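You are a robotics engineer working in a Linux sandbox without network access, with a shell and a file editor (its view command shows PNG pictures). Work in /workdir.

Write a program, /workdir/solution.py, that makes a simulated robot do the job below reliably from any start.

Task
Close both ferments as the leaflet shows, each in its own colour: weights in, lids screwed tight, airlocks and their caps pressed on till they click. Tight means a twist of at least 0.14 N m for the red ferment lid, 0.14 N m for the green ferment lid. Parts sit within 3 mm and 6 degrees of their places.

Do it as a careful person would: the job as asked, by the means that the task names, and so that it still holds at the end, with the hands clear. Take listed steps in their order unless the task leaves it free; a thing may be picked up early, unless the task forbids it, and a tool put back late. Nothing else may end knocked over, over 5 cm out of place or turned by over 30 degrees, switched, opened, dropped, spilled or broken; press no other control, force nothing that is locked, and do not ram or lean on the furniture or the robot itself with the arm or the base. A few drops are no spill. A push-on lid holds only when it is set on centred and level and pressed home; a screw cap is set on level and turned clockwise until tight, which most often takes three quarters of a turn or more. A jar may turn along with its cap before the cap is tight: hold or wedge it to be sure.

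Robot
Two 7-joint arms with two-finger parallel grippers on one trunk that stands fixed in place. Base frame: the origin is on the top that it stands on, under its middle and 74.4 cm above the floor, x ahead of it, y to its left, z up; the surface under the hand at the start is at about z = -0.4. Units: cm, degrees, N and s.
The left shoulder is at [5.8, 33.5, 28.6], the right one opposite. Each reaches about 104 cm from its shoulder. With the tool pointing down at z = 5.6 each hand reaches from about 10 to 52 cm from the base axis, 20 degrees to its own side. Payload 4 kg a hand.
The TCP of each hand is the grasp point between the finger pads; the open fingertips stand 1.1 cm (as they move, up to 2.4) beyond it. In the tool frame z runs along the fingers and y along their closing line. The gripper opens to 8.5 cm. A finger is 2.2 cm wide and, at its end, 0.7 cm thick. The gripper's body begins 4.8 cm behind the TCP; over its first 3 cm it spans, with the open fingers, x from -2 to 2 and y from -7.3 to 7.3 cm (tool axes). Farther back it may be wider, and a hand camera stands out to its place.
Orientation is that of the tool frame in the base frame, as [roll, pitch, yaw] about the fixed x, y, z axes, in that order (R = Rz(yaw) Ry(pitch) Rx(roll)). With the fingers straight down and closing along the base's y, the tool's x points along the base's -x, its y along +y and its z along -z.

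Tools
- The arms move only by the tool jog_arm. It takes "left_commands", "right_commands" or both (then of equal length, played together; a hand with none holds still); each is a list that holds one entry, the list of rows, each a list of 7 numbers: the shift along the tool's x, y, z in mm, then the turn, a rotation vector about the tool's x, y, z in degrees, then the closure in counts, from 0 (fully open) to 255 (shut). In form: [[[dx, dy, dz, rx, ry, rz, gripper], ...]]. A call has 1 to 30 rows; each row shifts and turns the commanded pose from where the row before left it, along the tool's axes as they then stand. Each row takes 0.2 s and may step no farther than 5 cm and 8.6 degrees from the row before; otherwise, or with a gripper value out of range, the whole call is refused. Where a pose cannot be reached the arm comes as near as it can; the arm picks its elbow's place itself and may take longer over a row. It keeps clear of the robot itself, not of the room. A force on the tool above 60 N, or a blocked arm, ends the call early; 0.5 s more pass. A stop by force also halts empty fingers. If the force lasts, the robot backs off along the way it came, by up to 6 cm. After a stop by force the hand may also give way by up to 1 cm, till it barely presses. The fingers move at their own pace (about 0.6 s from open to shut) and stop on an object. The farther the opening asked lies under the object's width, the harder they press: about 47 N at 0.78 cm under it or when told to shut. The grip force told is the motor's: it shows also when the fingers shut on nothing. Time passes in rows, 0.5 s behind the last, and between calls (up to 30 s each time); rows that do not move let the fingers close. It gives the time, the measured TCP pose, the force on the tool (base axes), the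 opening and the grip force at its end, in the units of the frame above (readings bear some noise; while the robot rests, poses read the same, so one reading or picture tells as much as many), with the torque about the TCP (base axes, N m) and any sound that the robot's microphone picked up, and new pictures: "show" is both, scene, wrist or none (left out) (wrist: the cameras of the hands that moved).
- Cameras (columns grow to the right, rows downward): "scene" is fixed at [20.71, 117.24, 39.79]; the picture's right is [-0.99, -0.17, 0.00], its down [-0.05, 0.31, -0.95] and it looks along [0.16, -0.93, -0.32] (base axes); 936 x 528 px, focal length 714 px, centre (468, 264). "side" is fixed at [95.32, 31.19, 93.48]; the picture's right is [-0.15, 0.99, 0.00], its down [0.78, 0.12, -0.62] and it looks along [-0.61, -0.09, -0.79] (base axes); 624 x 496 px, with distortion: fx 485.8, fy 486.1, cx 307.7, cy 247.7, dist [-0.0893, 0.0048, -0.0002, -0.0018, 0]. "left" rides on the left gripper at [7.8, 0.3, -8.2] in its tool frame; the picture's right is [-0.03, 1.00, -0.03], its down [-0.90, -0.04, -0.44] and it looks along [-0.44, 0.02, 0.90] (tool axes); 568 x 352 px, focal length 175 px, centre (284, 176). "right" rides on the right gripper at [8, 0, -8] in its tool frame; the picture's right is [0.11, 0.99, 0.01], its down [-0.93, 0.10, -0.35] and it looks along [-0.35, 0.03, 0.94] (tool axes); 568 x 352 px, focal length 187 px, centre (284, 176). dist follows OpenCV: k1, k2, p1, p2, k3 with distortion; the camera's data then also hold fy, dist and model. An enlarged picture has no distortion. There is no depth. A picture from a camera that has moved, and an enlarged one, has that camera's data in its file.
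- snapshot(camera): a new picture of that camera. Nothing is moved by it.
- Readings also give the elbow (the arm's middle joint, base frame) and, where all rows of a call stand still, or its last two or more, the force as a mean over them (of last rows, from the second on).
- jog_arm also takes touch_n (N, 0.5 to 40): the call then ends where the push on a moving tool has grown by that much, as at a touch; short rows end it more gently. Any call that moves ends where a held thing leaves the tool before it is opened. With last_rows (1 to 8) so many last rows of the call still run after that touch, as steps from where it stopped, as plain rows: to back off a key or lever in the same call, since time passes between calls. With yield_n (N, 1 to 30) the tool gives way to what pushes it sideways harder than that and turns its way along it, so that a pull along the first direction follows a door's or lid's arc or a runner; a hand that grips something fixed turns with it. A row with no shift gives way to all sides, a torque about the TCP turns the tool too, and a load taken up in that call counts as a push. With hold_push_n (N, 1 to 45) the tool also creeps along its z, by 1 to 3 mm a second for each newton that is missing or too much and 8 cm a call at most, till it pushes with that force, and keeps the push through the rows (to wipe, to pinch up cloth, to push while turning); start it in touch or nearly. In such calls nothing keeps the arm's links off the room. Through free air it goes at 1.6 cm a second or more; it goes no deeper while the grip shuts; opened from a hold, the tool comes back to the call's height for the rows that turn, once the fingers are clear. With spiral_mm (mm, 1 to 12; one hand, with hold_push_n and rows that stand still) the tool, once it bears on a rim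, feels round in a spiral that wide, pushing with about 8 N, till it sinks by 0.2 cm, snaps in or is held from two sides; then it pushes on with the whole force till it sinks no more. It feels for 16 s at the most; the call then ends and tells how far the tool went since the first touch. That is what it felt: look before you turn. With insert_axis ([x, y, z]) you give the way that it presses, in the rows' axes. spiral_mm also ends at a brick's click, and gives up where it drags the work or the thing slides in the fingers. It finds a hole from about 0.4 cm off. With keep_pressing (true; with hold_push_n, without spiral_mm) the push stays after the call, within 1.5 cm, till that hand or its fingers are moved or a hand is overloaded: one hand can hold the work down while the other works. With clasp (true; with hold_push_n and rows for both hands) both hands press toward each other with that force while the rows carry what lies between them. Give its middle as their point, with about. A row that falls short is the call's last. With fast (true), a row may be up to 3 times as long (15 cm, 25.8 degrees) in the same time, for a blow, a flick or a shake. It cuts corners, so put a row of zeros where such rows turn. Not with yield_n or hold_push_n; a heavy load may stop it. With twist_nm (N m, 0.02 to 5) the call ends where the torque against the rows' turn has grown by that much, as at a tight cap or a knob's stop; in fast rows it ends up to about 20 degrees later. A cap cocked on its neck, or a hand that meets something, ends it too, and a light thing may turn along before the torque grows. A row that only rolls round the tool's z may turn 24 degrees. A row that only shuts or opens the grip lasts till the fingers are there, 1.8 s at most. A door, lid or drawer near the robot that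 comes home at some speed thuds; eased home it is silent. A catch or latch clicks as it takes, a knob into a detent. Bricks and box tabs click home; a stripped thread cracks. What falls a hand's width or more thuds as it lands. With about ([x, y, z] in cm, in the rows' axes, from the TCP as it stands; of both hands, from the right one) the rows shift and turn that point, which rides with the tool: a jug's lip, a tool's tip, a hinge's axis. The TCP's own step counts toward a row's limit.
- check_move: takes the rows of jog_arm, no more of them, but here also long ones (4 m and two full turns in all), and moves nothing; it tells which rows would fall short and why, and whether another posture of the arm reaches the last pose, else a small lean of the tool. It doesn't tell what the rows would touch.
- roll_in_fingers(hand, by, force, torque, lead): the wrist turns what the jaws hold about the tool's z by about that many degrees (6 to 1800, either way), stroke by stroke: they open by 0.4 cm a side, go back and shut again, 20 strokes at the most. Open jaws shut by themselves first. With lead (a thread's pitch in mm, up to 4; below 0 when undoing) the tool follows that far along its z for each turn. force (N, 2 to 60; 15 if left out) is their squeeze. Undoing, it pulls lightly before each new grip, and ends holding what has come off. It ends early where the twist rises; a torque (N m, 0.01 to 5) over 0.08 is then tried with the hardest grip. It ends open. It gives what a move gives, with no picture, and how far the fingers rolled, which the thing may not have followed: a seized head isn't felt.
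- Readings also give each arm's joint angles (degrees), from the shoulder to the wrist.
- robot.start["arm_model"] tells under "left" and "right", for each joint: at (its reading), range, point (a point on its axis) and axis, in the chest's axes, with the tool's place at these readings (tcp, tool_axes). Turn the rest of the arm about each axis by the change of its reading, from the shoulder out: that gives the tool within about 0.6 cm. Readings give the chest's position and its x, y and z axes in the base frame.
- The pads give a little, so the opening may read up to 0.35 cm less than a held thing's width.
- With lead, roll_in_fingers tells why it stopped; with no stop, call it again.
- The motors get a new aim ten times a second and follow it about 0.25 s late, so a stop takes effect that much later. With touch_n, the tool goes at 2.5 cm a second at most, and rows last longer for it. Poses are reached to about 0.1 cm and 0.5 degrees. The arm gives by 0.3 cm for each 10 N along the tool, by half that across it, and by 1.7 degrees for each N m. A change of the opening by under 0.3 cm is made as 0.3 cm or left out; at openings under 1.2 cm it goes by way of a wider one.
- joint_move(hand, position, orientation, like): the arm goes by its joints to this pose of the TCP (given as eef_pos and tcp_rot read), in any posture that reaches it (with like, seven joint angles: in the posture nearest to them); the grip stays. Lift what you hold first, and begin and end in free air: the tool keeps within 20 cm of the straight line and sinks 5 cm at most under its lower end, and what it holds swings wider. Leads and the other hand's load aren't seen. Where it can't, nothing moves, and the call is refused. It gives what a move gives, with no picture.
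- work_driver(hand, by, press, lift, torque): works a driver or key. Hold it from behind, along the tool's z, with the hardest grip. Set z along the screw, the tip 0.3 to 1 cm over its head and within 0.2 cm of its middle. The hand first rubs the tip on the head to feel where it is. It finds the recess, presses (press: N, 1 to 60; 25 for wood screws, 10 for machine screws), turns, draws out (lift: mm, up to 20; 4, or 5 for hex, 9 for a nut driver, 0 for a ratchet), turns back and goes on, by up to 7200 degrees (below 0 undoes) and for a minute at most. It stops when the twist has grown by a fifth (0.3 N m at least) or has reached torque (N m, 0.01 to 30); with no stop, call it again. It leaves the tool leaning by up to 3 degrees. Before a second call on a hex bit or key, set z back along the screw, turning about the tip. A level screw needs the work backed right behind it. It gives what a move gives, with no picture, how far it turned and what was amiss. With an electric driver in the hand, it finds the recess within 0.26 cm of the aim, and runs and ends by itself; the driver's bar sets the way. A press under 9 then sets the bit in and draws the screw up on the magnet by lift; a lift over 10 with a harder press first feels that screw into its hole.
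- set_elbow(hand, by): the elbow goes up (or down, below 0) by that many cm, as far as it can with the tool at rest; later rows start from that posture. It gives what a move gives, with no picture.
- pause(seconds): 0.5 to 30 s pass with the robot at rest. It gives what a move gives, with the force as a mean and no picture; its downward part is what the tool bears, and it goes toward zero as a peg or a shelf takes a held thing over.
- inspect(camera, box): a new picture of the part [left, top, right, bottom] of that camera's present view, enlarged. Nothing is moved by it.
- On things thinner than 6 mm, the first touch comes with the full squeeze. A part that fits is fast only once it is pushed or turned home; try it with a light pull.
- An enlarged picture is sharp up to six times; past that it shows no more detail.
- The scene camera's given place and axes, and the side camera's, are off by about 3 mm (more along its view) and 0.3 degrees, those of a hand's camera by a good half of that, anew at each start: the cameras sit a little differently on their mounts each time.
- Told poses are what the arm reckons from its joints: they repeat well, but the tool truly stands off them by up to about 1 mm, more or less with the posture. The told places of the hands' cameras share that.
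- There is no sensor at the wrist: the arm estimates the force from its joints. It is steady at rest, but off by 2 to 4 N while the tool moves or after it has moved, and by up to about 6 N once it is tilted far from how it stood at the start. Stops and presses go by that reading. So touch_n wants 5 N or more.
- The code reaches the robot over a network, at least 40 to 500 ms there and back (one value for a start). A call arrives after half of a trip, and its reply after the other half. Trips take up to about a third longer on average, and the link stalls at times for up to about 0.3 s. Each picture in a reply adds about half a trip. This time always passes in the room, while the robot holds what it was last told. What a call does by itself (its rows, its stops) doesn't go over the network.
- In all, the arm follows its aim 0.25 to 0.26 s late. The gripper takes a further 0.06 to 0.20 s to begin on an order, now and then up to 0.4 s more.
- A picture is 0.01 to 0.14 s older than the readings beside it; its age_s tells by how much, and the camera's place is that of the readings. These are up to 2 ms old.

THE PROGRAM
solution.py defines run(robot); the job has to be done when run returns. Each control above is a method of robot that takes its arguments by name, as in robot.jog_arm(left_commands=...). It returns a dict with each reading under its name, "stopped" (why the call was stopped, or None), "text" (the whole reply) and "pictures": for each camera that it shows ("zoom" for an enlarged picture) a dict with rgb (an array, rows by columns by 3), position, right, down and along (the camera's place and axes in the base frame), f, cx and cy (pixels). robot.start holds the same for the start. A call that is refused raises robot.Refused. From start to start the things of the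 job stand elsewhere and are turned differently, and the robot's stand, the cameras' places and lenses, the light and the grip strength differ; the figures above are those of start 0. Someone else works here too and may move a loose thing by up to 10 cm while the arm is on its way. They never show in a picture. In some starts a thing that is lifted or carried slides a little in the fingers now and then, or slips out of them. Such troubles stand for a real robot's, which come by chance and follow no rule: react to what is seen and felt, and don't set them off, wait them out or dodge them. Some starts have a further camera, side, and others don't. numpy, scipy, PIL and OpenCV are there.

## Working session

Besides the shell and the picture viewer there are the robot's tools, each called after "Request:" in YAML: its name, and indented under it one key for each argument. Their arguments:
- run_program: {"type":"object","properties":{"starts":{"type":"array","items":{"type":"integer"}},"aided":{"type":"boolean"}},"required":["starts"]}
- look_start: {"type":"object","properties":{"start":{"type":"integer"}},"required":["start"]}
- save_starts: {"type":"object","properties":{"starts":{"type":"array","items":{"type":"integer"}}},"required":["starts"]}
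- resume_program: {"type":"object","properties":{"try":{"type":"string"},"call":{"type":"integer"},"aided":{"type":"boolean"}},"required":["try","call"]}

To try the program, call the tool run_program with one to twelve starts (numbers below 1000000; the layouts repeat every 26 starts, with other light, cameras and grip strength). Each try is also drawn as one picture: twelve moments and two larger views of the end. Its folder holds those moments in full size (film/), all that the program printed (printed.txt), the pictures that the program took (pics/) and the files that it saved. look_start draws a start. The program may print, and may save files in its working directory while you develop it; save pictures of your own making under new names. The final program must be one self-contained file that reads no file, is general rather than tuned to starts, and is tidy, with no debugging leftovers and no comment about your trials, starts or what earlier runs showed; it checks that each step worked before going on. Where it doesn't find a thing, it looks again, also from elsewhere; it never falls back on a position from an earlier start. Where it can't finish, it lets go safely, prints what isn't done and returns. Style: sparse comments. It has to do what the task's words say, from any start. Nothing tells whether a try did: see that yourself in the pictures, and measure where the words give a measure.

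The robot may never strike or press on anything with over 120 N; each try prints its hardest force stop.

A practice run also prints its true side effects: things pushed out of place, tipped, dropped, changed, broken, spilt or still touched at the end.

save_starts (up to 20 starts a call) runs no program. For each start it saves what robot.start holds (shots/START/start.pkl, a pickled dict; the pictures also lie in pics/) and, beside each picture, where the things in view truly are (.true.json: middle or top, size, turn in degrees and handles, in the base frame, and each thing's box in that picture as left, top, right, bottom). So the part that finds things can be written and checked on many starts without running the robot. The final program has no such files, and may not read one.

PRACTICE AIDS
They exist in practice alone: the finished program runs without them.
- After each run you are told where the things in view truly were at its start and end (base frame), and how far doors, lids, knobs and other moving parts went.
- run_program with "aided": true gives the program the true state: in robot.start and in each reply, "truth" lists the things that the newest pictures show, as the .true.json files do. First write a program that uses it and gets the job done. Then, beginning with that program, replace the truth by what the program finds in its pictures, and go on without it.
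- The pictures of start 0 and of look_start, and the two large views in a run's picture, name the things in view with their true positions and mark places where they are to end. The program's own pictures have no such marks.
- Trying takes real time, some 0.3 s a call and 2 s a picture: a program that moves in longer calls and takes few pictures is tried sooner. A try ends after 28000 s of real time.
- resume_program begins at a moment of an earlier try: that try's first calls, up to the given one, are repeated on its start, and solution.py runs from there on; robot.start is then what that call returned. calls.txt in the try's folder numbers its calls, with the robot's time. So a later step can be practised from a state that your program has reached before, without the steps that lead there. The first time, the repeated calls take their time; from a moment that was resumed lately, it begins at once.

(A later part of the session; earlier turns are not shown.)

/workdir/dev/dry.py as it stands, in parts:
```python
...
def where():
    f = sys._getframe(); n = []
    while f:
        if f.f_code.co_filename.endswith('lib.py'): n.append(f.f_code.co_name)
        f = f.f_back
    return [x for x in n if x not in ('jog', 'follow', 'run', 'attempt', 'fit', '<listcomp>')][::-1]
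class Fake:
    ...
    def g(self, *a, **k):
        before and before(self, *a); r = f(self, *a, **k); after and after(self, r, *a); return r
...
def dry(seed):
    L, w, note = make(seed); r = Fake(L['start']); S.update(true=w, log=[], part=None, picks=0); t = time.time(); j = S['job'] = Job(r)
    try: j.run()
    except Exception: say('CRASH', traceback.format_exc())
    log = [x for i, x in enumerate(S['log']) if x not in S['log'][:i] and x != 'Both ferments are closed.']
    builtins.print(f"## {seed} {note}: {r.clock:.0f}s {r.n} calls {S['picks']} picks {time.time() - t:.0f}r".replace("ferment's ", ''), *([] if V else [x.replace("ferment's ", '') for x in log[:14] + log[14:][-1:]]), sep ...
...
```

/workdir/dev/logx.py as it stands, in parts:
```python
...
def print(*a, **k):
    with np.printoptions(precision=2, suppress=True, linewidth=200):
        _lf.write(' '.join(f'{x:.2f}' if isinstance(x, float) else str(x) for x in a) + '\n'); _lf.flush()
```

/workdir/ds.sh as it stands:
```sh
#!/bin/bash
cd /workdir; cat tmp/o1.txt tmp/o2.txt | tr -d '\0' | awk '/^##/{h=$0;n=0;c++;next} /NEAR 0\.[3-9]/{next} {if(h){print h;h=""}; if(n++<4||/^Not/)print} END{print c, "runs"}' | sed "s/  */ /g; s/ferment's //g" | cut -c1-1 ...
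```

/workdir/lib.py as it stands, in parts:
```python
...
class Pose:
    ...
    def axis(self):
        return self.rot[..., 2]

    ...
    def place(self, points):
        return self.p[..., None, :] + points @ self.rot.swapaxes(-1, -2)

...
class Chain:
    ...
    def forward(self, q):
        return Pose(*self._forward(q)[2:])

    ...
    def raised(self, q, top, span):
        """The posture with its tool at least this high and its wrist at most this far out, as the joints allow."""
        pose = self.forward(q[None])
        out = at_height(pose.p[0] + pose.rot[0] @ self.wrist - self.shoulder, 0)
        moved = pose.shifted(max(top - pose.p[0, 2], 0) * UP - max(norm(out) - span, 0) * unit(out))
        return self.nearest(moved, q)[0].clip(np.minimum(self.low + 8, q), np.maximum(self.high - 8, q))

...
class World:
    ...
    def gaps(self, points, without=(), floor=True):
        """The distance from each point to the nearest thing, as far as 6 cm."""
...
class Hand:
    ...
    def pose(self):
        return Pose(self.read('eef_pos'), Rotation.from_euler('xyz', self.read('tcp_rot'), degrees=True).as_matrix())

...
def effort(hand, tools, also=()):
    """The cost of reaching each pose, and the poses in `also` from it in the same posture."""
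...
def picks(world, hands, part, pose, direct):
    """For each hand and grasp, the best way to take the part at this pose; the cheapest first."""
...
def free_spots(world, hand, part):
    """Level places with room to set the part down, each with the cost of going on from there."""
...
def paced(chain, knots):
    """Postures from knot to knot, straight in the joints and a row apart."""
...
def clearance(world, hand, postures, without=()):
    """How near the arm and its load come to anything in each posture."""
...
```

```bash
sleep 570; cd /workdir; ./ds.sh
```

```text
## 50 layout 17 move green bell [31.5 -8.1 1.1] 89 drop green cap [17.4 -3.7 0.7] 0 stand [23.6 5.3] ring 27: 752s 410 calls 13 picks 107r
 HIT -0.56 left line_up/travel/drive red jar at [21.4 7.3 5.9] tool pt [6. 2.3 4. ] row 5/6
## 53 layout 17 move red jar [33.6 5.1 3.3] 87 drop green bell [ 24.5 -30. 2. ] 0 stand [18.7 -8.3] ring 26: 828s 453 calls 16 picks 80r
 HIT -0.11 right line_up/travel/drive red jar at [16.2 -6.1 5.9] tool pt [3.1 1.4 5.7] row 5/6
## 73 layout 18 move green lid [ 17.8 -20.5 1.9] 1 drop green cap [25.4 5.2 0.3] 180 stand [17.8 17.7] ring 17: 1033s 534 calls 18 picks 95r
 pick green airlock left cost 14.2 at [ 44.8 -14.6 1. ] tilt 89 tooltilt 30 [67. 41. -0. 98. 48. 36. -9.] STAGE [ 32.3 -27.7 2.4]
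## 77 layout 1 move green bell [ 35.1 -36.4 1.1] 0 drop green weight [ 8.6 -43.8 0.7] 132 stand [ 21.4 -13. ] ring 23: 883s 471 calls 16 picks 86r
 NEAR 0.21 right line_up/travel/drive green jar at [ 20.9 -18.3 5. ] tool pt [3.1 1.4 5.7] row 3/4
## 83 layout 17 move green weight [ 19.8 -47.8 2.7] 1 drop red jar [31.6 1.8 5.8] 0 stand [20.1 -4.2] ring 30: 796s 440 calls 16 picks 76r
 HIT -0.18 right line_up/travel/drive red jar at [18.3 -1.8 5.9] tool pt [-1.3 2.3 9.1] row 4/5
## 93 layout 23 move green cap [30. -2.8 1.1] 2 drop green bell [41.9 -3. 1. ] 180 stand [20. 14.1] ring 19: 655s 342 calls 10 picks 73r
Setback: no way to take the red lid.
Not done: red lid, red airlock, red bell, red cap.
## 97 layout 3 move red bell [29.2 14.7 2.4] 0 drop red bell [29. 2.7 1.2] 0 stand [ 17.8 -18.5] ring 13: 946s 537 calls 17 picks 103r
 pick green weight right cost 12.0 at [ 19.6 -55.6 1.8] tilt 1 tooltilt 20 [-60. 29. -0. 112. -1. 59. 1.] STAGE [19.3 1.6 -0.7]
 HIT -1.29 left line_up/travel/drive green weight at [ 10.2 -30. 33.4] tool pt [ 5.1 6.4 -14.5] row 3/4
 HIT -1.27 left line_up/trim/line green weight at [ 10.3 -30. 32.5] tool pt [ 5.1 6.4 -14.5] row 0/2
 HIT -1.26 left lower_in/ease/line green weight at [ 10.3 -30. 27.1] tool pt [ 5.1 6.4 -14.5] row 18/19
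## 103 layout 12 move green weight [ 22.4 -43. 2.5] 0 drop green bell [ 37.5 -22.2 1.8] 0 stand [25.1 -2.1] ring 31: 776s 431 calls 15 picks 51r
 HIT -0.06 left line_up/travel/drive red jar at [28.3 5.5 5.7] tool pt [-1.3 -2.3 9.1] row 4/5
## 109 layout 12 move red airlock [48.4 35.5 2.7] 89 drop red bell [35.6 20. 3. ] 180 stand [25.8 -1.3] ring 32: 856s 468 calls 16 picks 64r
 NEAR 0.03 left line_up/travel/drive red jar at [29.1 6.3 5.7] tool pt [-1.3 -2.3 9.1] row 4/5
## 115 layout 14 move red bell [21.8 41.5 3.1] 0 drop green bell [ 34.8 -21. 1. ] 90 stand [20.1 -9.2] ring 26: 784s 425 calls 14 picks 43r
 pick red cap left cost 12.7 at [14.6 40.9 1.7] tilt 38 tooltilt 33 [-84. 28. -0. 133. -14. 51. -18.] STAGE [16.7 10.7 -0. ]
## 129 layout 12 move red lid [12.7 51.6 2.1] 1 drop red bell [20. 49.5 2.1] 90 stand [23.6 19.7] ring 19: 819s 434 calls 14 picks 60r
 NEAR 0.04 left line_up/travel/drive red jar at [23.6 28. 5.7] tool pt [ 3.7 -2.3 4.9] row 3/4
## 133 layout 12 move green cap [ 27.4 -21.8 0.6] 1 drop red cap [27. 11.9 0.5] 180 stand [29.4 -6.2] ring 31: 794s 434 calls 14 picks 54r
 NEAR 0.01 left line_up/travel/drive red jar at [30.1 2.3 6.2] tool pt [-2.6 -1.5 8.6] row 4/5
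## 145 layout 12 move green airlock [ 33.6 -29.8 1.5] 89 drop green lid [ 24.8 -37.3 2.2] 170 stand [25.4 -6.5] ring 27: 847s 464 calls 16 picks 67r
 HIT -0.23 left line_up/travel/drive red jar at [29.1 0.9 5.7] tool pt [-1.3 -2.3 9.1] row 4/5
## 52 layout 24 move green airlock [41.3 -9.8 1.2] 90 drop green weight [ 27.3 -22.1 2.3] 132 stand [22.2 19.5] ring 19: 557s 285 calls 7 picks 66r
Setback: no room for the right hand to look.
Not done: red jar, red weight, red lid, red airlock, red bell, red cap.
## 78 layout 16 move green lid [ 28.8 -39.4 1.5] 1 drop red bell [30. 1.6 1.2] 180 stand [ 23.6 -10. ] ring 27: 703s 382 calls 12 picks 76r
Setback: no free way for the right hand.
 HIT -2.34 right free/ease/line red bell at [31.6 2.3 -3.1] tool pt [0.8 1.8 2.4] row 22/23
 HIT -1.25 right free/line red bell at [32.3 3.4 -2. ] tool pt [0.8 2.8 2.2] row 0/4
Setback: no way to take the red bell.
Not done: red bell, red cap.
## 80 layout 22 move red bell [35.2 47.4 2.3] 0 drop green cap [ 15.3 -18.6 -0.2] 180 stand [19.6 -3.5] ring 27: 833s 467 calls 17 picks 78r
 pick green cap left cost 12.1 at [ 15.3 -18.6 -0.2] tilt 180 tooltilt 30 [ 66. 65. -0. 46. -17. 94. -34.] STAGE [33.9 -8.1 1.1]
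## 88 layout 11 move red weight [16.1 40.4 3.2] 36 drop green airlock [30.9 9.2 1.2] 90 stand [20.6 19.8] ring 14: 934s 489 calls 15 picks 111r
 pick red weight left cost 12.0 at [16.1 40.4 3.2] tilt 36 tooltilt 32 [ -9. 25. 0. 128. 9. 58. -55.] STAGE [17.1 0.9 -0.4]
 HIT -0.46 right line_up/travel/drive red weight at [11.1 29.8 33.6] tool pt [ 5.1 -6.4 -14.5] row 3/4
 HIT -0.45 right line_up/trim/line red weight at [11.1 29.8 32.7] tool pt [ 5.1 -6.4 -14.5] row 0/2
 HIT -0.45 right lower_in/ease/line red weight at [11.1 29.8 27.3] tool pt [ 5.1 -6.4 -14.5] row 18/19
## 100 layout 17 move red cap [27.8 56.6 2.8] 32 drop red jar [45.9 34.6 5.8] 0 stand [26. 12.8] ring 23: 700s 384 calls 12 picks 31r
 HIT -0.41 left line_up/travel/drive red jar at [23.8 14.9 5.9] tool pt [2.7 0. 9.1] row 4/5
## 106 layout 12 move green cap [ 16.1 -48.7 0.6] 1 drop green jar [ 28.7 -59.3 6.8] 0 stand [ 26.6 -18.6] ring 22: 708s 390 calls 13 picks 33r
 HIT 0.00 right line_up/travel/drive red jar at [ 28.6 -10.5 5.7] tool pt [ 2.3 -1.3 9.1] row 4/5
## 134 layout 18 move green cap [13.1 -5.5 0.4] 5 drop red lid [18. 33.7 0.6] 0 stand [19.4 15.4] ring 20: 885s 474 calls 17 picks 102r
 pick green airlock left cost 20.9 at [ 47.2 -16.2 1. ] tilt 89 tooltilt 30 [66. 44. -0. 92. 45. 39. -5.] STAGE [31.3 2.5 1.2]
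 HIT -0.37 left take/ease/line green airlock at [ 49.9 -14.4 3. ] tool pt [-0.8 -3.2 1.6] row 5/6
## 150 layout 12 move red jar [39.7 31. 6.9] 0 drop green jar [ 20.6 -13.1 5.6] 0 stand [26.9 0.8] ring 34: 769s 427 calls 14 picks 51r
 NEAR 0.08 left line_up/travel/drive red jar at [30.2 8.5 5.7] tool pt [-1.3 -2.3 9.1] row 4/5
87 runs
```

```bash
cd /workdir && sleep 200; ./ds.sh | tail -3; cat > tmp/t.py <<'E'
import sys; sys.path.insert(0,'dev')
from dry import *
import dry as D, lib
D.V=True
_r=lib.route
def route(w,h,q):
    try: return _r(w,h,q)
    except Setback:
        print(where(),h.posture,q,h.pose.p,h.pose.axis,h.chain.forward(q[None]).p,h.chain.forward(q[None]).axis)
        for span,top in itertools.product((100,40),(0,14,27,45)):
            P=paced(h.chain,[h.posture,*[h.chain.raised(e,top,span) for e in(h.posture,q)],q]); g=clearance(w,h,P); print(span,top,len(g),g.argmin(),g.min().round(2),g[[0,-1]],h.chain.forward(P).p[g.argmin()])
        raise SystemExit
lib.route=route
_v=lib.vantages
def vantages(w,h,shape,pose,tools,*a):
    try: return _v(w,h,shape,pose,tools,*a)
    except Setback:
        print(where(),pose.p,pose.axis,tools.p.mean(0),tools.axis[0],np.sort(effort(h,tools))[:5],np.sort(w.gaps(tools.place(h.cloud),[h.part]).min(1))[-5:]); raise SystemExit
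lib.vantages=vantages
_c=lib.choose_pick
def choose_pick(w,hs,p):
    try: return _c(w,hs,p)
    except Setback:
        print(where(),p.middle,p.pose.axis,[h.side for h in hs],free_spots(w,hs[0],p),[(k.hand.side,round(k.cost,1)) for k in picks(w,hs,p,p.pose,False)[:5]]); raise SystemExit
lib.choose_pick=choose_pick
for s in eval(sys.argv[1]):
    try: D.dry(s)
    except SystemExit: print('## stop',s)
E
cp tmp/t.py dev/why.py; (./py dev/why.py '[52,93]' > tmp/c1.txt &); sleep 1; ./py dev/why.py '[78]' > tmp/c2.txt; sleep 5; cat tmp/c1.txt tmp/c2.txt | sed "s/  */ /g; s/ferment's //g; s/np.float64//g; s/array//g" | cut -c1-330
```

```text
## 162 layout 12 move red jar [23.5 32.7 6.9] 0 drop red bell [27.6 23.1 0.9] 90 stand [23.3 2.7] ring 30: 852s 455 calls 15 picks 64r
 NEAR 0.08 left line_up/travel/drive red jar at [23.8 10.9 5.7] tool pt [ 3.7 -2.3 4.9] row 1/2
94 runs
['take', 'approach', 'tell_ends', 'watch'] [34.6 44.7 2.4] [ 0.1 -1. 0. ] [33.9 55.7 15.1] [ 0. 0. -1.] [inf inf inf inf inf] [6. 6. 6. 6. 6.]
## stop 52
 pick red jar left cost 0.9 at [23.1 48.5 6.2] tilt 0 tooltilt 30 [-43. 30. 0. 106. -1. 74. -1.]
 pick green jar left cost 0.4 at [ 37. -19. 5.8] tilt 0 tooltilt 0 [59. 47. -0. 61. -0. 73. 1.]
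 pick red weight left cost 6.5 at [11.9 49.6 1.9] tilt 3 tooltilt 18 [-70. 19. 0. 129. 0. 50. -5.] STAGE [14.2 -9.4 -0.9]
 pick red weight right cost 2.3 at [14.2 -9.4 0.5] tilt 0 tooltilt 0 [ 71. 13. 0. 137. 0. 30. 19.]
 pick green weight left cost 0.4 at [ 28. -20.9 1.5] tilt 2 tooltilt 2 [ 69. 47. -0. 70. 2. 64. -10.]
['take', 'approach'] [14.4 62.9 1.4] [ 0. -0. 1.] ['left', 'right'] [(([12.4, 65.6, 0.3]), 28), (([14.2, -9.4, -0.9]), 28)] [('left', (0.6)), ('left', (0.6)), ('left', (0.8)), ('left', (1.1)), ('left', (1.4))]
## stop 93
 pick red jar right cost 0.4 at [30.4 20.6 6.2] tilt 0 tooltilt 0 [ 65. 44. 0. 65. -0. 71. -35.]
 pick green jar right cost 0.3 at [ 33.8 -50.1 6.1] tilt 1 tooltilt 1 [-32. 13. 0. 119. -1. 48. -12.]
 pick red weight right cost 0.9 at [21. 19.7 1.9] tilt 1 tooltilt 1 [ 74. 41. -0. 81. 0. 57. -59.]
 pick green weight right cost 1.1 at [ 24.5 -49.6 1.9] tilt 0 tooltilt 0 [-42. 11. -0. 136. 0. 33. 27.]
 pick red lid right cost 4.8 at [20.1 28.5 1.6] tilt 1 tooltilt 1 [ 77. 53. -0. 59. -0. 67. -107.]
 pick green lid left cost 6.5 at [ 28.8 -39.4 1.5] tilt 1 tooltilt 20 [ 75. 54. 0. 63. 6. 44. -19.] STAGE [31.9 9.5 -0.7]
 pick green lid left cost 0.4 at [31.9 9.5 0.3] tilt 0 tooltilt 0 [ 42. 25. -0. 122. -0. 33. 18.]
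 pick red airlock left cost 1.5 at [35. 36.6 2.1] tilt 89 tooltilt 44 [-51. 44. -0. 109. -31. 67. -20.]
 pick green airlock right cost 0.3 at [ 34.4 -41.4 4.7] tilt 0 tooltilt 0 [-17. 11. -0. 126. -0. 43. 2.]
 pick red bell right cost 11.1 at [30. 1.6 1.2] tilt 180 tooltilt 40 [74. 59. 0. 64. 19. 92. 26.] STAGE [30. 9.5 0.3]
['set_down', 'travel'] [71.3 54.9 -0. 76.6 21. 83.9 24.8] [ 89.7 49.4 -0. 111. -105.5 -52.6 25. ] [29.7 2.7 8.2] [ 0.2 -0.6 -0.8] [[29.8 9.5 6.5]] [[ 0.8 0. -0.6]]
100 0 25 7 -4.3 [2. 2.] [12.3 19.3 -0.6]
100 14 29 14 -4.49 [2. 2.] [10.9 33.9 9.7]
100 27 40 17 -8.34 [2. 2.] [ 8.4 36.9 25.7]
100 45 54 26 -6.46 [2. 2.] [14.5 48.6 65.5]
40 0 28 13 -4.39 [2. 2.] [10.6 9.3 -0.8]
40 14 31 7 -1.01 [2. 2.] [18.7 -9. 9.9]
40 27 40 21 -5.19 [2. 2.] [11.4 29. 27.5]
40 45 53 25 -7.45 [2. 2.] [10.5 35.6 57.1]
## stop 78
```

```bash
cd /workdir; ls; wc -l src/*; cat build.py; cat e; cat py; cat dr.sh; cat ds.sh; cat ed.py 2>/dev/null || find . -name ed.py
```

```text
build.py
data
dev
dr.sh
ds.sh
e
ed.py
lg.sh
lib.py
log.txt
mont.py
pics
py
runs
shots
sm.sh
solution.py
src
src_v1
src_v2
src_v3
src_v4
start0
tl.py
tmp
  149 src/00_head.py
  118 src/10_chain.py
  138 src/15_shapes.py
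  121 src/20_view.py
  291 src/25_fit.py
  197 src/30_world.py
  150 src/40_hand.py
  263 src/50_plan.py
  511 src/60_job.py
 1938 total
import glob,sys
parts=[open(f).read().strip('\n') for f in sorted(glob.glob('src/*.py'))]
open('lib.py','w').write('\n\n\n'.join(parts)+'\n')
open('solution.py','w').write('\n\n\n'.join(parts+[open(f).read().strip('\n') for f in sys.argv[1:]])+'\n')
#!/bin/bash
cd /workdir; PYTHONPATH=. python3 tmp/e.py && ./py dev/lint.py
#!/bin/bash
cd /workdir; rm -f tmp/a.png; python3 -c "
import glob
open('lib.py','w').write('\n\n\n'.join(open(f).read().strip('\n') for f in sorted(glob.glob('src/*.py')))+'\n')"
PYTHONPATH=$PYTHONPATH:/workdir exec python3 "$@"
#!/bin/bash
# dr.sh 'python list expr'
cd /workdir; ./py -c pass
PYTHONPATH=$PYTHONPATH:/workdir python3 dev/dry.py "list($1)[0::2]" > tmp/o1.txt 2>&1 &
PYTHONPATH=$PYTHONPATH:/workdir python3 dev/dry.py "list($1)[1::2]" > tmp/o2.txt 2>&1; wait
cat tmp/o1.txt tmp/o2.txt > tmp/o.txt; echo "$(grep -c '^##' tmp/o.txt) runs, $(grep -c '^Not done' tmp/o.txt) not done"
awk '/^##/{h=$0;n=0;next} {if(h){print h;h=""}; if(n++<5||/^Not/)print}' tmp/o.txt | sed 's/  */ /g' | cut -c1-190
#!/bin/bash
cd /workdir; cat tmp/o1.txt tmp/o2.txt | tr -d '\0' | awk '/^##/{h=$0;n=0;c++;next} /NEAR 0\.[3-9]/{next} {if(h){print h;h=""}; if(n++<4||/^Not/)print} END{print c, "runs"}' | sed "s/  */ /g; s/ferment's //g" | cut -c1-190
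def rep(f, a, b, n=1):
    s = open(f).read(); assert s.count(a) == n, (f, s.count(a), a); open(f, 'w').write(s.replace(a, b))
def block(f, start, end, new):
    s = open(f).read(); assert s.count(start) == 1, (f, s.count(start), start); i = s.index(start); j = s.index(end, i + 1) if end else len(s)
    open(f, 'w').write(s[:i] + new + s[j:])
HEAD, CHAIN, SHAPES, VIEW, FIT, WORLD, HAND, PLAN, JOB = (f'src/{n}.py' for n in '00_head 10_chain 15_shapes 20_view 25_fit 30_world 40_hand 50_plan 60_job'.split())
DBG = 'dev/debug.py'
```

```bash
cd /workdir; cat src/00_head.py src/10_chain.py src/15_shapes.py
```

```text
"""Close two small ferments: jars into the stand, then weights, lids, airlocks, bells and caps.

Every part is a body of revolution, found by fitting its outline in the hand cameras.
Lengths are in cm and angles in degrees. A part's pose is its foot (the middle of its
underside) and its axis (which points up once it is fitted).
"""
import contextlib
import functools
import itertools
import re
from dataclasses import dataclass, field

import cv2
import numpy as np
from scipy import ndimage
from scipy.spatial.transform import Rotation

X, Y, UP = np.eye(3)


class Setback(Exception):
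    """A step did not work; it may be tried again after a new look."""


class Dropped(Setback):
    """The held part has left the fingers."""


class Lost(Setback):
    """The stand, or what is on it, is not where it was."""


def norm(v):
    return np.linalg.norm(v, axis=-1)


def unit(v):
    v = np.asarray(v, float)
    return v / np.maximum(norm(v), 1e-9)[..., None]


def dot(a, b):
    return np.einsum('...i,...i->...', a, b)


def angle(a, b):
    return np.degrees(np.arccos(np.clip(dot(unit(a), unit(b)), -1, 1)))


def turn(axis, degrees):
    return Rotation.from_rotvec(unit(axis) * np.radians(degrees)[..., None]).as_matrix()


def direction(tilt, azimuth):
    """Unit vectors that lean by tilt from the vertical toward azimuth."""
    t, a = np.broadcast_arrays(np.radians(tilt), np.radians(azimuth))
    return np.stack([np.sin(t) * np.cos(a), np.sin(t) * np.sin(a), np.cos(t)], -1)


def bearing(v):
    return np.degrees(np.arctan2(v[..., 1], v[..., 0]))


def wrap(degrees):
    return (degrees + 180) % 360 - 180


def ramp(value, low, high):
    return np.clip((value - low) / (high - low), 0, 1)


def frame(z, x):
    """Axes (as columns) with this z, and with x as near to the given one as can be."""
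    z = unit(z)
    y = unit(np.cross(z, x))
    return np.stack(np.broadcast_arrays(np.cross(y, z), y, z), -1)


def any_frame(z):
    return frame(z, X if abs(z[2]) > 0.7 else UP)


def swing(a, b):
    """The least rotation that takes direction a to b."""
    return turn(np.cross(a, b), angle(a, b))


def at_height(point, z):
    return np.array([point[0], point[1], z])


def grid(*axes):
    return np.stack(np.meshgrid(*axes, indexing='ij'), -1).reshape(-1, len(axes)).astype(float)


def circle(radius, height=0.0, count=16):
    return radius * direction(90, np.arange(count) * 360 / count) + height * UP


@dataclass
class Pose:
    """A place and axes (as columns); both may carry leading batch dimensions."""
    p: np.ndarray
    rot: np.ndarray = field(default_factory=lambda: np.eye(3))

    def __post_init__(self):
        batch = np.broadcast_shapes(self.p.shape[:-1], self.rot.shape[:-2])
        self.p, self.rot = np.broadcast_to(self.p, batch + (3,)), np.broadcast_to(self.rot, batch + (3, 3))

    @property
    def axis(self):
        return self.rot[..., 2]

    @property
    def flat(self):
        return Pose(self.p.reshape(-1, 3), self.rot.reshape(-1, 3, 3))

    def at(self, height):
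        return self.p + height * self.axis

    def shifted(self, by):
        return Pose(self.p + by, self.rot)

    def advanced(self, by):
        return Pose(self.at(by), self.rot)

    def spun(self, degrees):
        return Pose(self.p, self.rot @ turn(UP, degrees))

    def place(self, points):
        return self.p[..., None, :] + points @ self.rot.swapaxes(-1, -2)

    def inverse(self):
        rot = self.rot.swapaxes(-1, -2)
        return Pose(-dot(rot, self.p[..., None, :]), rot)

    def near(self, other, distance, degrees):
        spin = Rotation.from_matrix(self.rot.T @ other.rot).magnitude()
        return norm(self.p - other.p) < distance and np.degrees(spin) < degrees

    def __matmul__(self, other):
        return Pose(self.p + dot(self.rot, other.p[..., None, :]), self.rot @ other.rot)

    def __getitem__(self, index):
        return Pose(self.p[index], self.rot[index])


ORIGIN = Pose(np.zeros(3))
DOWN = frame(-UP, X)
# ---------------------------------------------------------------- arm and gripper geometry

class Chain:
    """Kinematics of one arm. Postures are planned with the elbow straight up."""

    def __init__(self, model, chest, chest_axes):
        axes = np.array(chest_axes)
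        self.low, self.high = np.transpose(model['range']).astype(float)
        # A stretched elbow counts as a joint's end.
        self.low[3] += 18
        self.points = np.array(model['point']) @ axes + chest
        self.axes = unit(np.array(model['axis']) @ axes)
        self.tcp = np.array(model['tcp']) @ axes + chest
        self.rot = (np.array(model['tool_axes']) @ axes).T
        upright = self._forward(-np.array([model['at']]))
        self.points, self.axes, self.tcp, self.rot = (item[0] for item in upright)
        self.signs = np.sign(self.axes.sum(1))
        self.shoulder = at_height(self.points[0], self.points[1, 2])
        self.upper, self.fore = np.diff(self.points[[1, 3, 5], 2])
        self.offset = self.points[5, 1] - self.points[0, 1]
        self.wrist = self.rot.T @ (self.points[5] - self.tcp)

    def _forward(self, q):
        rot, shift = np.tile(np.eye(3), (len(q), 1, 1)), np.zeros((len(q), 3))
        points, axes = [], []
        for point, axis, degrees in zip(self.points, self.axes, q.T):
            points.append(rot @ point + shift)
            axes.append(rot @ axis)
            rot = rot @ turn(axis, degrees)
            shift = points[-1] - rot @ point
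        return np.stack(points, 1), np.stack(axes, 1), rot @ self.tcp + shift, rot @ self.rot

    def forward(self, q):
        return Pose(*self._forward(q)[2:])

    def spine(self, q):
        """Points along the middle of the arm, from the shoulder to the TCP."""
        points, _, tcp, _ = self._forward(q)
        knots = [points[:, 1], points[:, 3], points[:, 5], tcp]
        return np.concatenate([np.linspace(a, b, 8, axis=1) for a, b in itertools.pairwise(knots)], 1)

    def solve(self, poses):
        """Both wrist solutions for each pose, shaped (n, 2, 7)."""
        p, rot = poses.flat.p, poses.flat.rot
        wrist = p + rot @ self.wrist - self.shoulder
        out = np.sqrt(np.maximum(norm(wrist[:, :2]) ** 2 - self.offset ** 2, 1))
        azimuth = bearing(wrist) - np.degrees(np.arctan2(self.offset, out))
        span = out ** 2 + wrist[:, 2] ** 2 - self.upper ** 2 - self.fore ** 2
        elbow = np.arccos(np.clip(span / (2 * self.upper * self.fore), -1, 1))
        inner = np.arctan2(self.fore * np.sin(elbow), self.upper + self.fore * np.cos(elbow))
        lean, elbow = np.degrees(np.arctan2(out, wrist[:, 2]) - inner), np.degrees(elbow)
        rest = (turn(UP, azimuth) @ turn(Y, lean + elbow)).swapaxes(1, 2) @ rot @ self.rot.T
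        roll, bend = bearing(rest[:, :, 2]), angle(rest[:, :, 2], UP)
        spin = bearing(rest[:, 2] * [-1, 1, 1])
        q = np.stack([azimuth, lean, 0 * lean, elbow, roll, bend, spin], -1)
        flipped = q * [1, 1, 1, 1, 1, -1, 1] + [0, 0, 0, 0, 180, 0, 180]
        return wrap(np.stack([q, flipped], 1) * self.signs)

    def nearest(self, poses, like):
        """The postures that continue from `like`; they may lie beyond the joints' ends."""
        like = np.atleast_2d(like)[:, None]
        change = wrap(self.solve(poses) - like)
        best = np.abs(change).sum(-1).argmin(1)
        return (like + change)[np.arange(len(best)), best]

    def easiest(self, poses):
        both = self.solve(poses)
        return both[np.arange(len(both)), self.strain(both).argmin(1)]

    def slack(self, q):
        """Degrees left to the nearest end of a joint."""
        return np.minimum(q - self.low, self.high - q).min(-1)

    def raised(self, q, top, span):
        """The posture with its tool at least this high and its wrist at most this far out, as the joints allow."""
        pose = self.forward(q[None])
        out = at_height(pose.p[0] + pose.rot[0] @ self.wrist - self.shoulder, 0)
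        moved = pose.shifted(max(top - pose.p[0, 2], 0) * UP - max(norm(out) - span, 0) * unit(out))
        return self.nearest(moved, q)[0].clip(np.minimum(self.low + 8, q), np.maximum(self.high - 8, q))

    def strain(self, q):
        """How awkward the postures are; infinite where they can't be taken."""
        slack = self.slack(q)
        cost = (q[..., 6] / 170) ** 4 + (q[..., 4] / 110) ** 2 + np.maximum(0, 1 - slack / 12) ** 2
        cost = cost + 0.6 * ramp(np.abs(q[..., 5]), 20, 0) + 0.8 * (q[..., 5] < 0) + 1.5 * ramp(q[..., 3], 60, 20)
        return np.where(slack > 2, cost, np.inf)


OPEN = 8.5


def fingertips(opening):
    return grid([0], [-opening / 2, opening / 2], [reach(opening)])


def reach(width):
    """How far the fingertips stand beyond the TCP at this opening."""
    return np.sqrt(5.715 ** 2 - (width / 2 - 0.6) ** 2) - 3.315


def tool_blocks(width):
    """The gripper and wrist as convex clouds of points in the tool frame, the two pads first."""
    inner, tip = width / 2, reach(width)
    pad = np.vstack([grid([-1.1, 0, 1.1], [inner, inner + 0.72], tip - np.array([0.35, 1.2, 2.4, 3.7])),
                     grid([-0.8, 0, 0.8], [inner, inner + 0.72], [tip])])
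    back = grid([-0.75, 0.75], [inner + 0.7, inner + 1.35], tip - np.array([0.7, 2.0, 3.7]))
    knuckle = np.vstack([grid([-1.9, 0, 1.9], [inner + 0.1, inner + 1.4], [tip - 3.9, tip - 5.2]),
                         grid([-1.4, 1.4], [inner + 3.2], [tip - 4.6, tip - 5.8])])
    link = np.vstack([knuckle[-4:], grid([-1.4, 1.4], [6.3 + 0.15 * inner], [-6.2 - 0.6 * inner, -9]),
                      grid([-1.9, 1.9], [inner + 0.1], [tip - 4.6]), grid([-1.9, 1.9], [1.0], [-8])])
    blocks = [block * [1, side, 1] for block in (pad, back, knuckle, link) for side in (1, -1)]
    blocks.append(np.vstack([grid([-1.7, 0, 1.7], [-2, 0, 2], [-4.8]), grid([-1.7, 1.7], [-4.2, 4.2], [-8])]))
    blocks.append(np.vstack([circle(4.0, z, 10) for z in (-10, -13, -19, -23)]))
    blocks.append(np.vstack([circle(5.0, z, 10) for z in (-27, -31, -35)]))
    blocks.append(grid([6.4, 9.9], [-1.9, 1.9], [-8.0, -11.5]))
    blocks.append(grid([-5.8], [-1.9, 1.9], [-8.1, -11.9]))
    blocks.append(circle(8.2, -14.5, 14))
    return blocks
# ---------------------------------------------------------------- the parts' shapes

class Round:
    """A body of revolution.

    body, core (which shows the colour) and opaque are cylinders (radius, low, high);
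    rings (radius, height) are the circles that show as edges, inner ones only through the bore in its foot;
    sure is the share of its outline that has to be found for it to count as seen.
    """

    def __init__(self, body, rings=((1, 0),), core=None, opaque=None, sure=0.55, bore=0, inner=()):
        self.body, self.core, self.sure, self.bore = np.array(body), core or body[0], sure, bore
        self.ends_alike = len(body) == 1
        self.flip = self.core[1] + self.core[2]
        self.opaque = np.array(opaque or body) + [-0.1, 0.1, -0.15]
        self.radius, self.height = self.body[:, 0].max(), self.body[:, 2].max()
        circles = [circle(r, h, int(12 + 8 * r)) for r, h in (*inner, *rings)]
        self.inner_count = sum(map(len, circles[:len(inner)]))
        self.ring_points = np.vstack(circles)
        self.ring_steps = np.vstack([np.cross(UP, c) * 2 * np.pi / len(c) for c in circles])
        walls = []
        for r, low, high in body:
            heights, step = np.linspace(low, high, int(2 + 1.3 * (high - low)), endpoint=False, retstep=True)
            walls += [(r, side, h + step / 2, step) for h in heights for side in (1, -1)]
        self.walls = np.array(walls)
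        self.cloud = np.vstack([circle(r, h, 12) for r, low, high in body
                                for h in np.linspace(low, high, int(2 + (high - low) / 2))])
        r, low, high = self.core
        self.inside = np.vstack([circle(0.7 * r, low + share * (high - low), 5) for share in (0.1, 0.5, 0.9)])

    def hides(self, points, eye, cylinders=None):
        """Whether the body lies between these points and the eye, all in its own frame."""
        ray = eye - points + 1e-6
        hidden = False
        for r, low, high in self.opaque if cylinders is None else cylinders:
            a, b = (low - points[..., 2]) / ray[..., 2], (high - points[..., 2]) / ray[..., 2]
            first, last = np.maximum(np.minimum(a, b), 0), np.minimum(np.maximum(a, b), 1)
            t = np.clip(-dot(points[..., :2], ray[..., :2]) / dot(ray[..., :2], ray[..., :2]), first, last)
            hidden = hidden | (last > first) & (norm(points[..., :2] + t[..., None] * ray[..., :2]) < r)
        return hidden

    def outline(self, pose, eye):
        """Points on the edges, the step along the edge at each, and which of them face the eye."""
        facing = Pose(pose.p, frame(pose.axis, eye - pose.p))
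        eye = facing.inverse().place(eye[None])
        r, side, h, step = self.walls.T
        cos = np.minimum(r / eye[..., 0], 1)
        wall = np.stack(np.broadcast_arrays(r * cos, side * r * np.sqrt(1 - cos ** 2), h), -1)
        rings = np.broadcast_to(self.ring_points, wall.shape[:-2] + self.ring_points.shape)
        points = np.concatenate([rings, wall], -2)
        steps = np.vstack([self.ring_steps, np.outer(step, UP)])
        shown, inner = ~self.hides(points, eye), points[..., :self.inner_count, :]
        crossing = inner + (eye - inner) * inner[..., 2:] / (inner[..., 2:] - np.minimum(eye[..., 2:], 0))
        shown[..., :self.inner_count] = norm(crossing) < self.bore
        return facing.place(points), steps @ facing.rot.swapaxes(-1, -2), shown

    def distance(self, points):
        """Signed distance of points in the body's frame."""
        radial, nearest = norm(points[..., :2]), np.inf
        for r, low, high in self.body:
            out, over = radial - r, np.abs(points[..., 2] - (low + high) / 2) - (high - low) / 2
            gap = np.hypot(np.maximum(out, 0), np.maximum(over, 0)) + np.minimum(np.maximum(out, over), 0)
            nearest = np.minimum(nearest, gap)
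        return nearest

    def underside(self, axis):
        """How far the lowest point lies below the foot."""
        rise = axis[..., 2, None]
        r, low, high = self.body.T
        return (r * np.sqrt(np.maximum(1 - rise ** 2, 0)) - np.minimum(low * rise, high * rise)).max(-1)


class Wire:
    """Straight edges, each given by its two ends."""

    def __init__(self, lines, spacing=1.0):
        lines = [np.linspace(a, b, 2 + int(norm(np.subtract(b, a)) / spacing)) for a, b in lines]
        self.steps = np.vstack([np.diff(line, axis=0) for line in lines])
        self.points = np.vstack([line[1:] for line in lines]) - self.steps / 2

    def outline(self, pose, eye):
        return pose.place(self.points), self.steps @ pose.rot.swapaxes(-1, -2), np.ones(len(self.points), bool)


class Slab(Wire):
    """A flat block with sockets (x, y, shape) standing on it."""

    def __init__(self, length, width, sockets):
        self.half = np.array([length, width, THICK]) / 2
        self.sockets = [(Pose(np.array([x, y, THICK])), shape) for x, y, shape in sockets]
        corners = np.array([[1, 1, 2], [-1, 1, 2], [-1, -1, 2], [1, -1, 2], [1, 1, 2]])
        self.cloud = corners * self.half
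        self.inside = grid([-0.8, -0.3, 0.3, 0.8], [-0.8, 0, 0.8], [2]) * self.half
        super().__init__(itertools.pairwise(corners * (self.half - 0.04)))

    def outline(self, pose, eye):
        pieces = [super().outline(pose, eye)] + [shape.outline(pose @ place, eye) for place, shape in self.sockets]
        return tuple(np.concatenate(column) for column in zip(*pieces))

    def distance(self, points):
        out = np.abs(points - self.half * UP) - self.half
        nearest = norm(np.maximum(out, 0)) + np.minimum(out.max(-1), 0)
        for place, shape in self.sockets:
            nearest = np.minimum(nearest, shape.distance(points - place.p))
        return nearest


PADS = Wire([np.multiply(line, [1, side, 1]) for side in (1, -1) for line in (
    [(-1.108, 4.307, -2.0), (-1.108, 4.307, 0.3)], [(-0.5, 4.307, 1.224), (0.5, 4.307, 1.224)],
    [(0.97, 4.45, 1.075), (0.97, 4.85, 1.075)], [(1.1, 4.979, -0.2), (1.1, 4.979, 0.5)])], 0.1)
THICK = 1.2
RING = Round([(4.1, 0, 2.1)], [(4.08, 2.1), (3.3, 2.1), (4.1, 0)])
HOLDER = Round([(1.1, 0, 1.2)], [(1.1, 1.2), (0.55, 1.2), (1.1, 0)])
STAND = Slab(22.4, 11, [(-5.6, 0.4, RING), (5.6, 0.4, RING)])
RING_MIDDLE = np.array([[0, 0.4, 0]])
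LABEL = grid(np.linspace(-2.9, 2.9, 20), [-5.6, -5.2, -4.8], [0])
BOARD = Slab(25, 18, [(-0.54, 4.7, HOLDER)])
JAR_IN_RING = Round([(4.1, 0, 2.1), (3.0, 2.1, 9.5), (2.64, 10.0, 11.5)],
                    [(4.08, 2.1), (4.1, 0), (2.64, 11.5), (2.38, 11.5), (2.7, 7.84)],
                    opaque=[(4.1, 0, 2.1), (3.0, 0, 7.8)], sure=0.35)
PATCH = Round([(12, 0, 3)], [(3, 0), (9, 0)])
SHAPES = {
    'jar': Round([(3.0, 0.5, 9.5), (2.64, 10.0, 11.5), (2.7, 0, 7.8)],
                 [(2.64, 11.5), (2.38, 11.5), (2.7, 7.84), (1.67, 7.58), (1.67, 0.35), (2.33, 0.35)],
                 core=(2.2, 1, 7.2), opaque=[(2.6, 1, 6.7), (1.67, 0.35, 7.6)], sure=0.35),
    'weight': Round([(2.15, 0, 1.2), (0.69, 1.2, 2.8)],
                    [(2.12, 1.07), (2.09, 0.13), (0.68, 2.69), (0.69, 1.28)],
                    opaque=[(2.15, 0.1, 1.2), (0.69, 1.2, 2.8)]),
    'lid': Round([(3.05, 0, 1.6), (0.9, 1.6, 2.0)],
                 [(3.03, 1.58), (3.05, 0), (2.75, 0), (0.9, 1.97), (0.9, 1.6)],
                 bore=2.72, inner=[(2.75, 1.4), (0.92, 1.2)]),
    'airlock': Round([(0.45, 0, 2.9), (1.6, 2.9, 8.5)],
                     [(1.6, 8.5), (1.43, 8.5), (1.6, 2.9), (1.62, 5.0), (1.62, 5.6), (0.73, 1.3), (0.3, 0)],
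                     core=(1.6, 2.9, 8.5), sure=0.45),
    'bell': Round([(1.05, 0, 3.8)], [(1.04, 3.76), (1.05, 0.01), (0.88, 0)], bore=0.9),
    'cap': Round([(1.91, 0, 1.3)], [(1.85, 1.27), (1.92, 0.97), (1.92, 0), (1.66, 0)], bore=1.65,
                 inner=[(1.66, 1.1)]),
}
```

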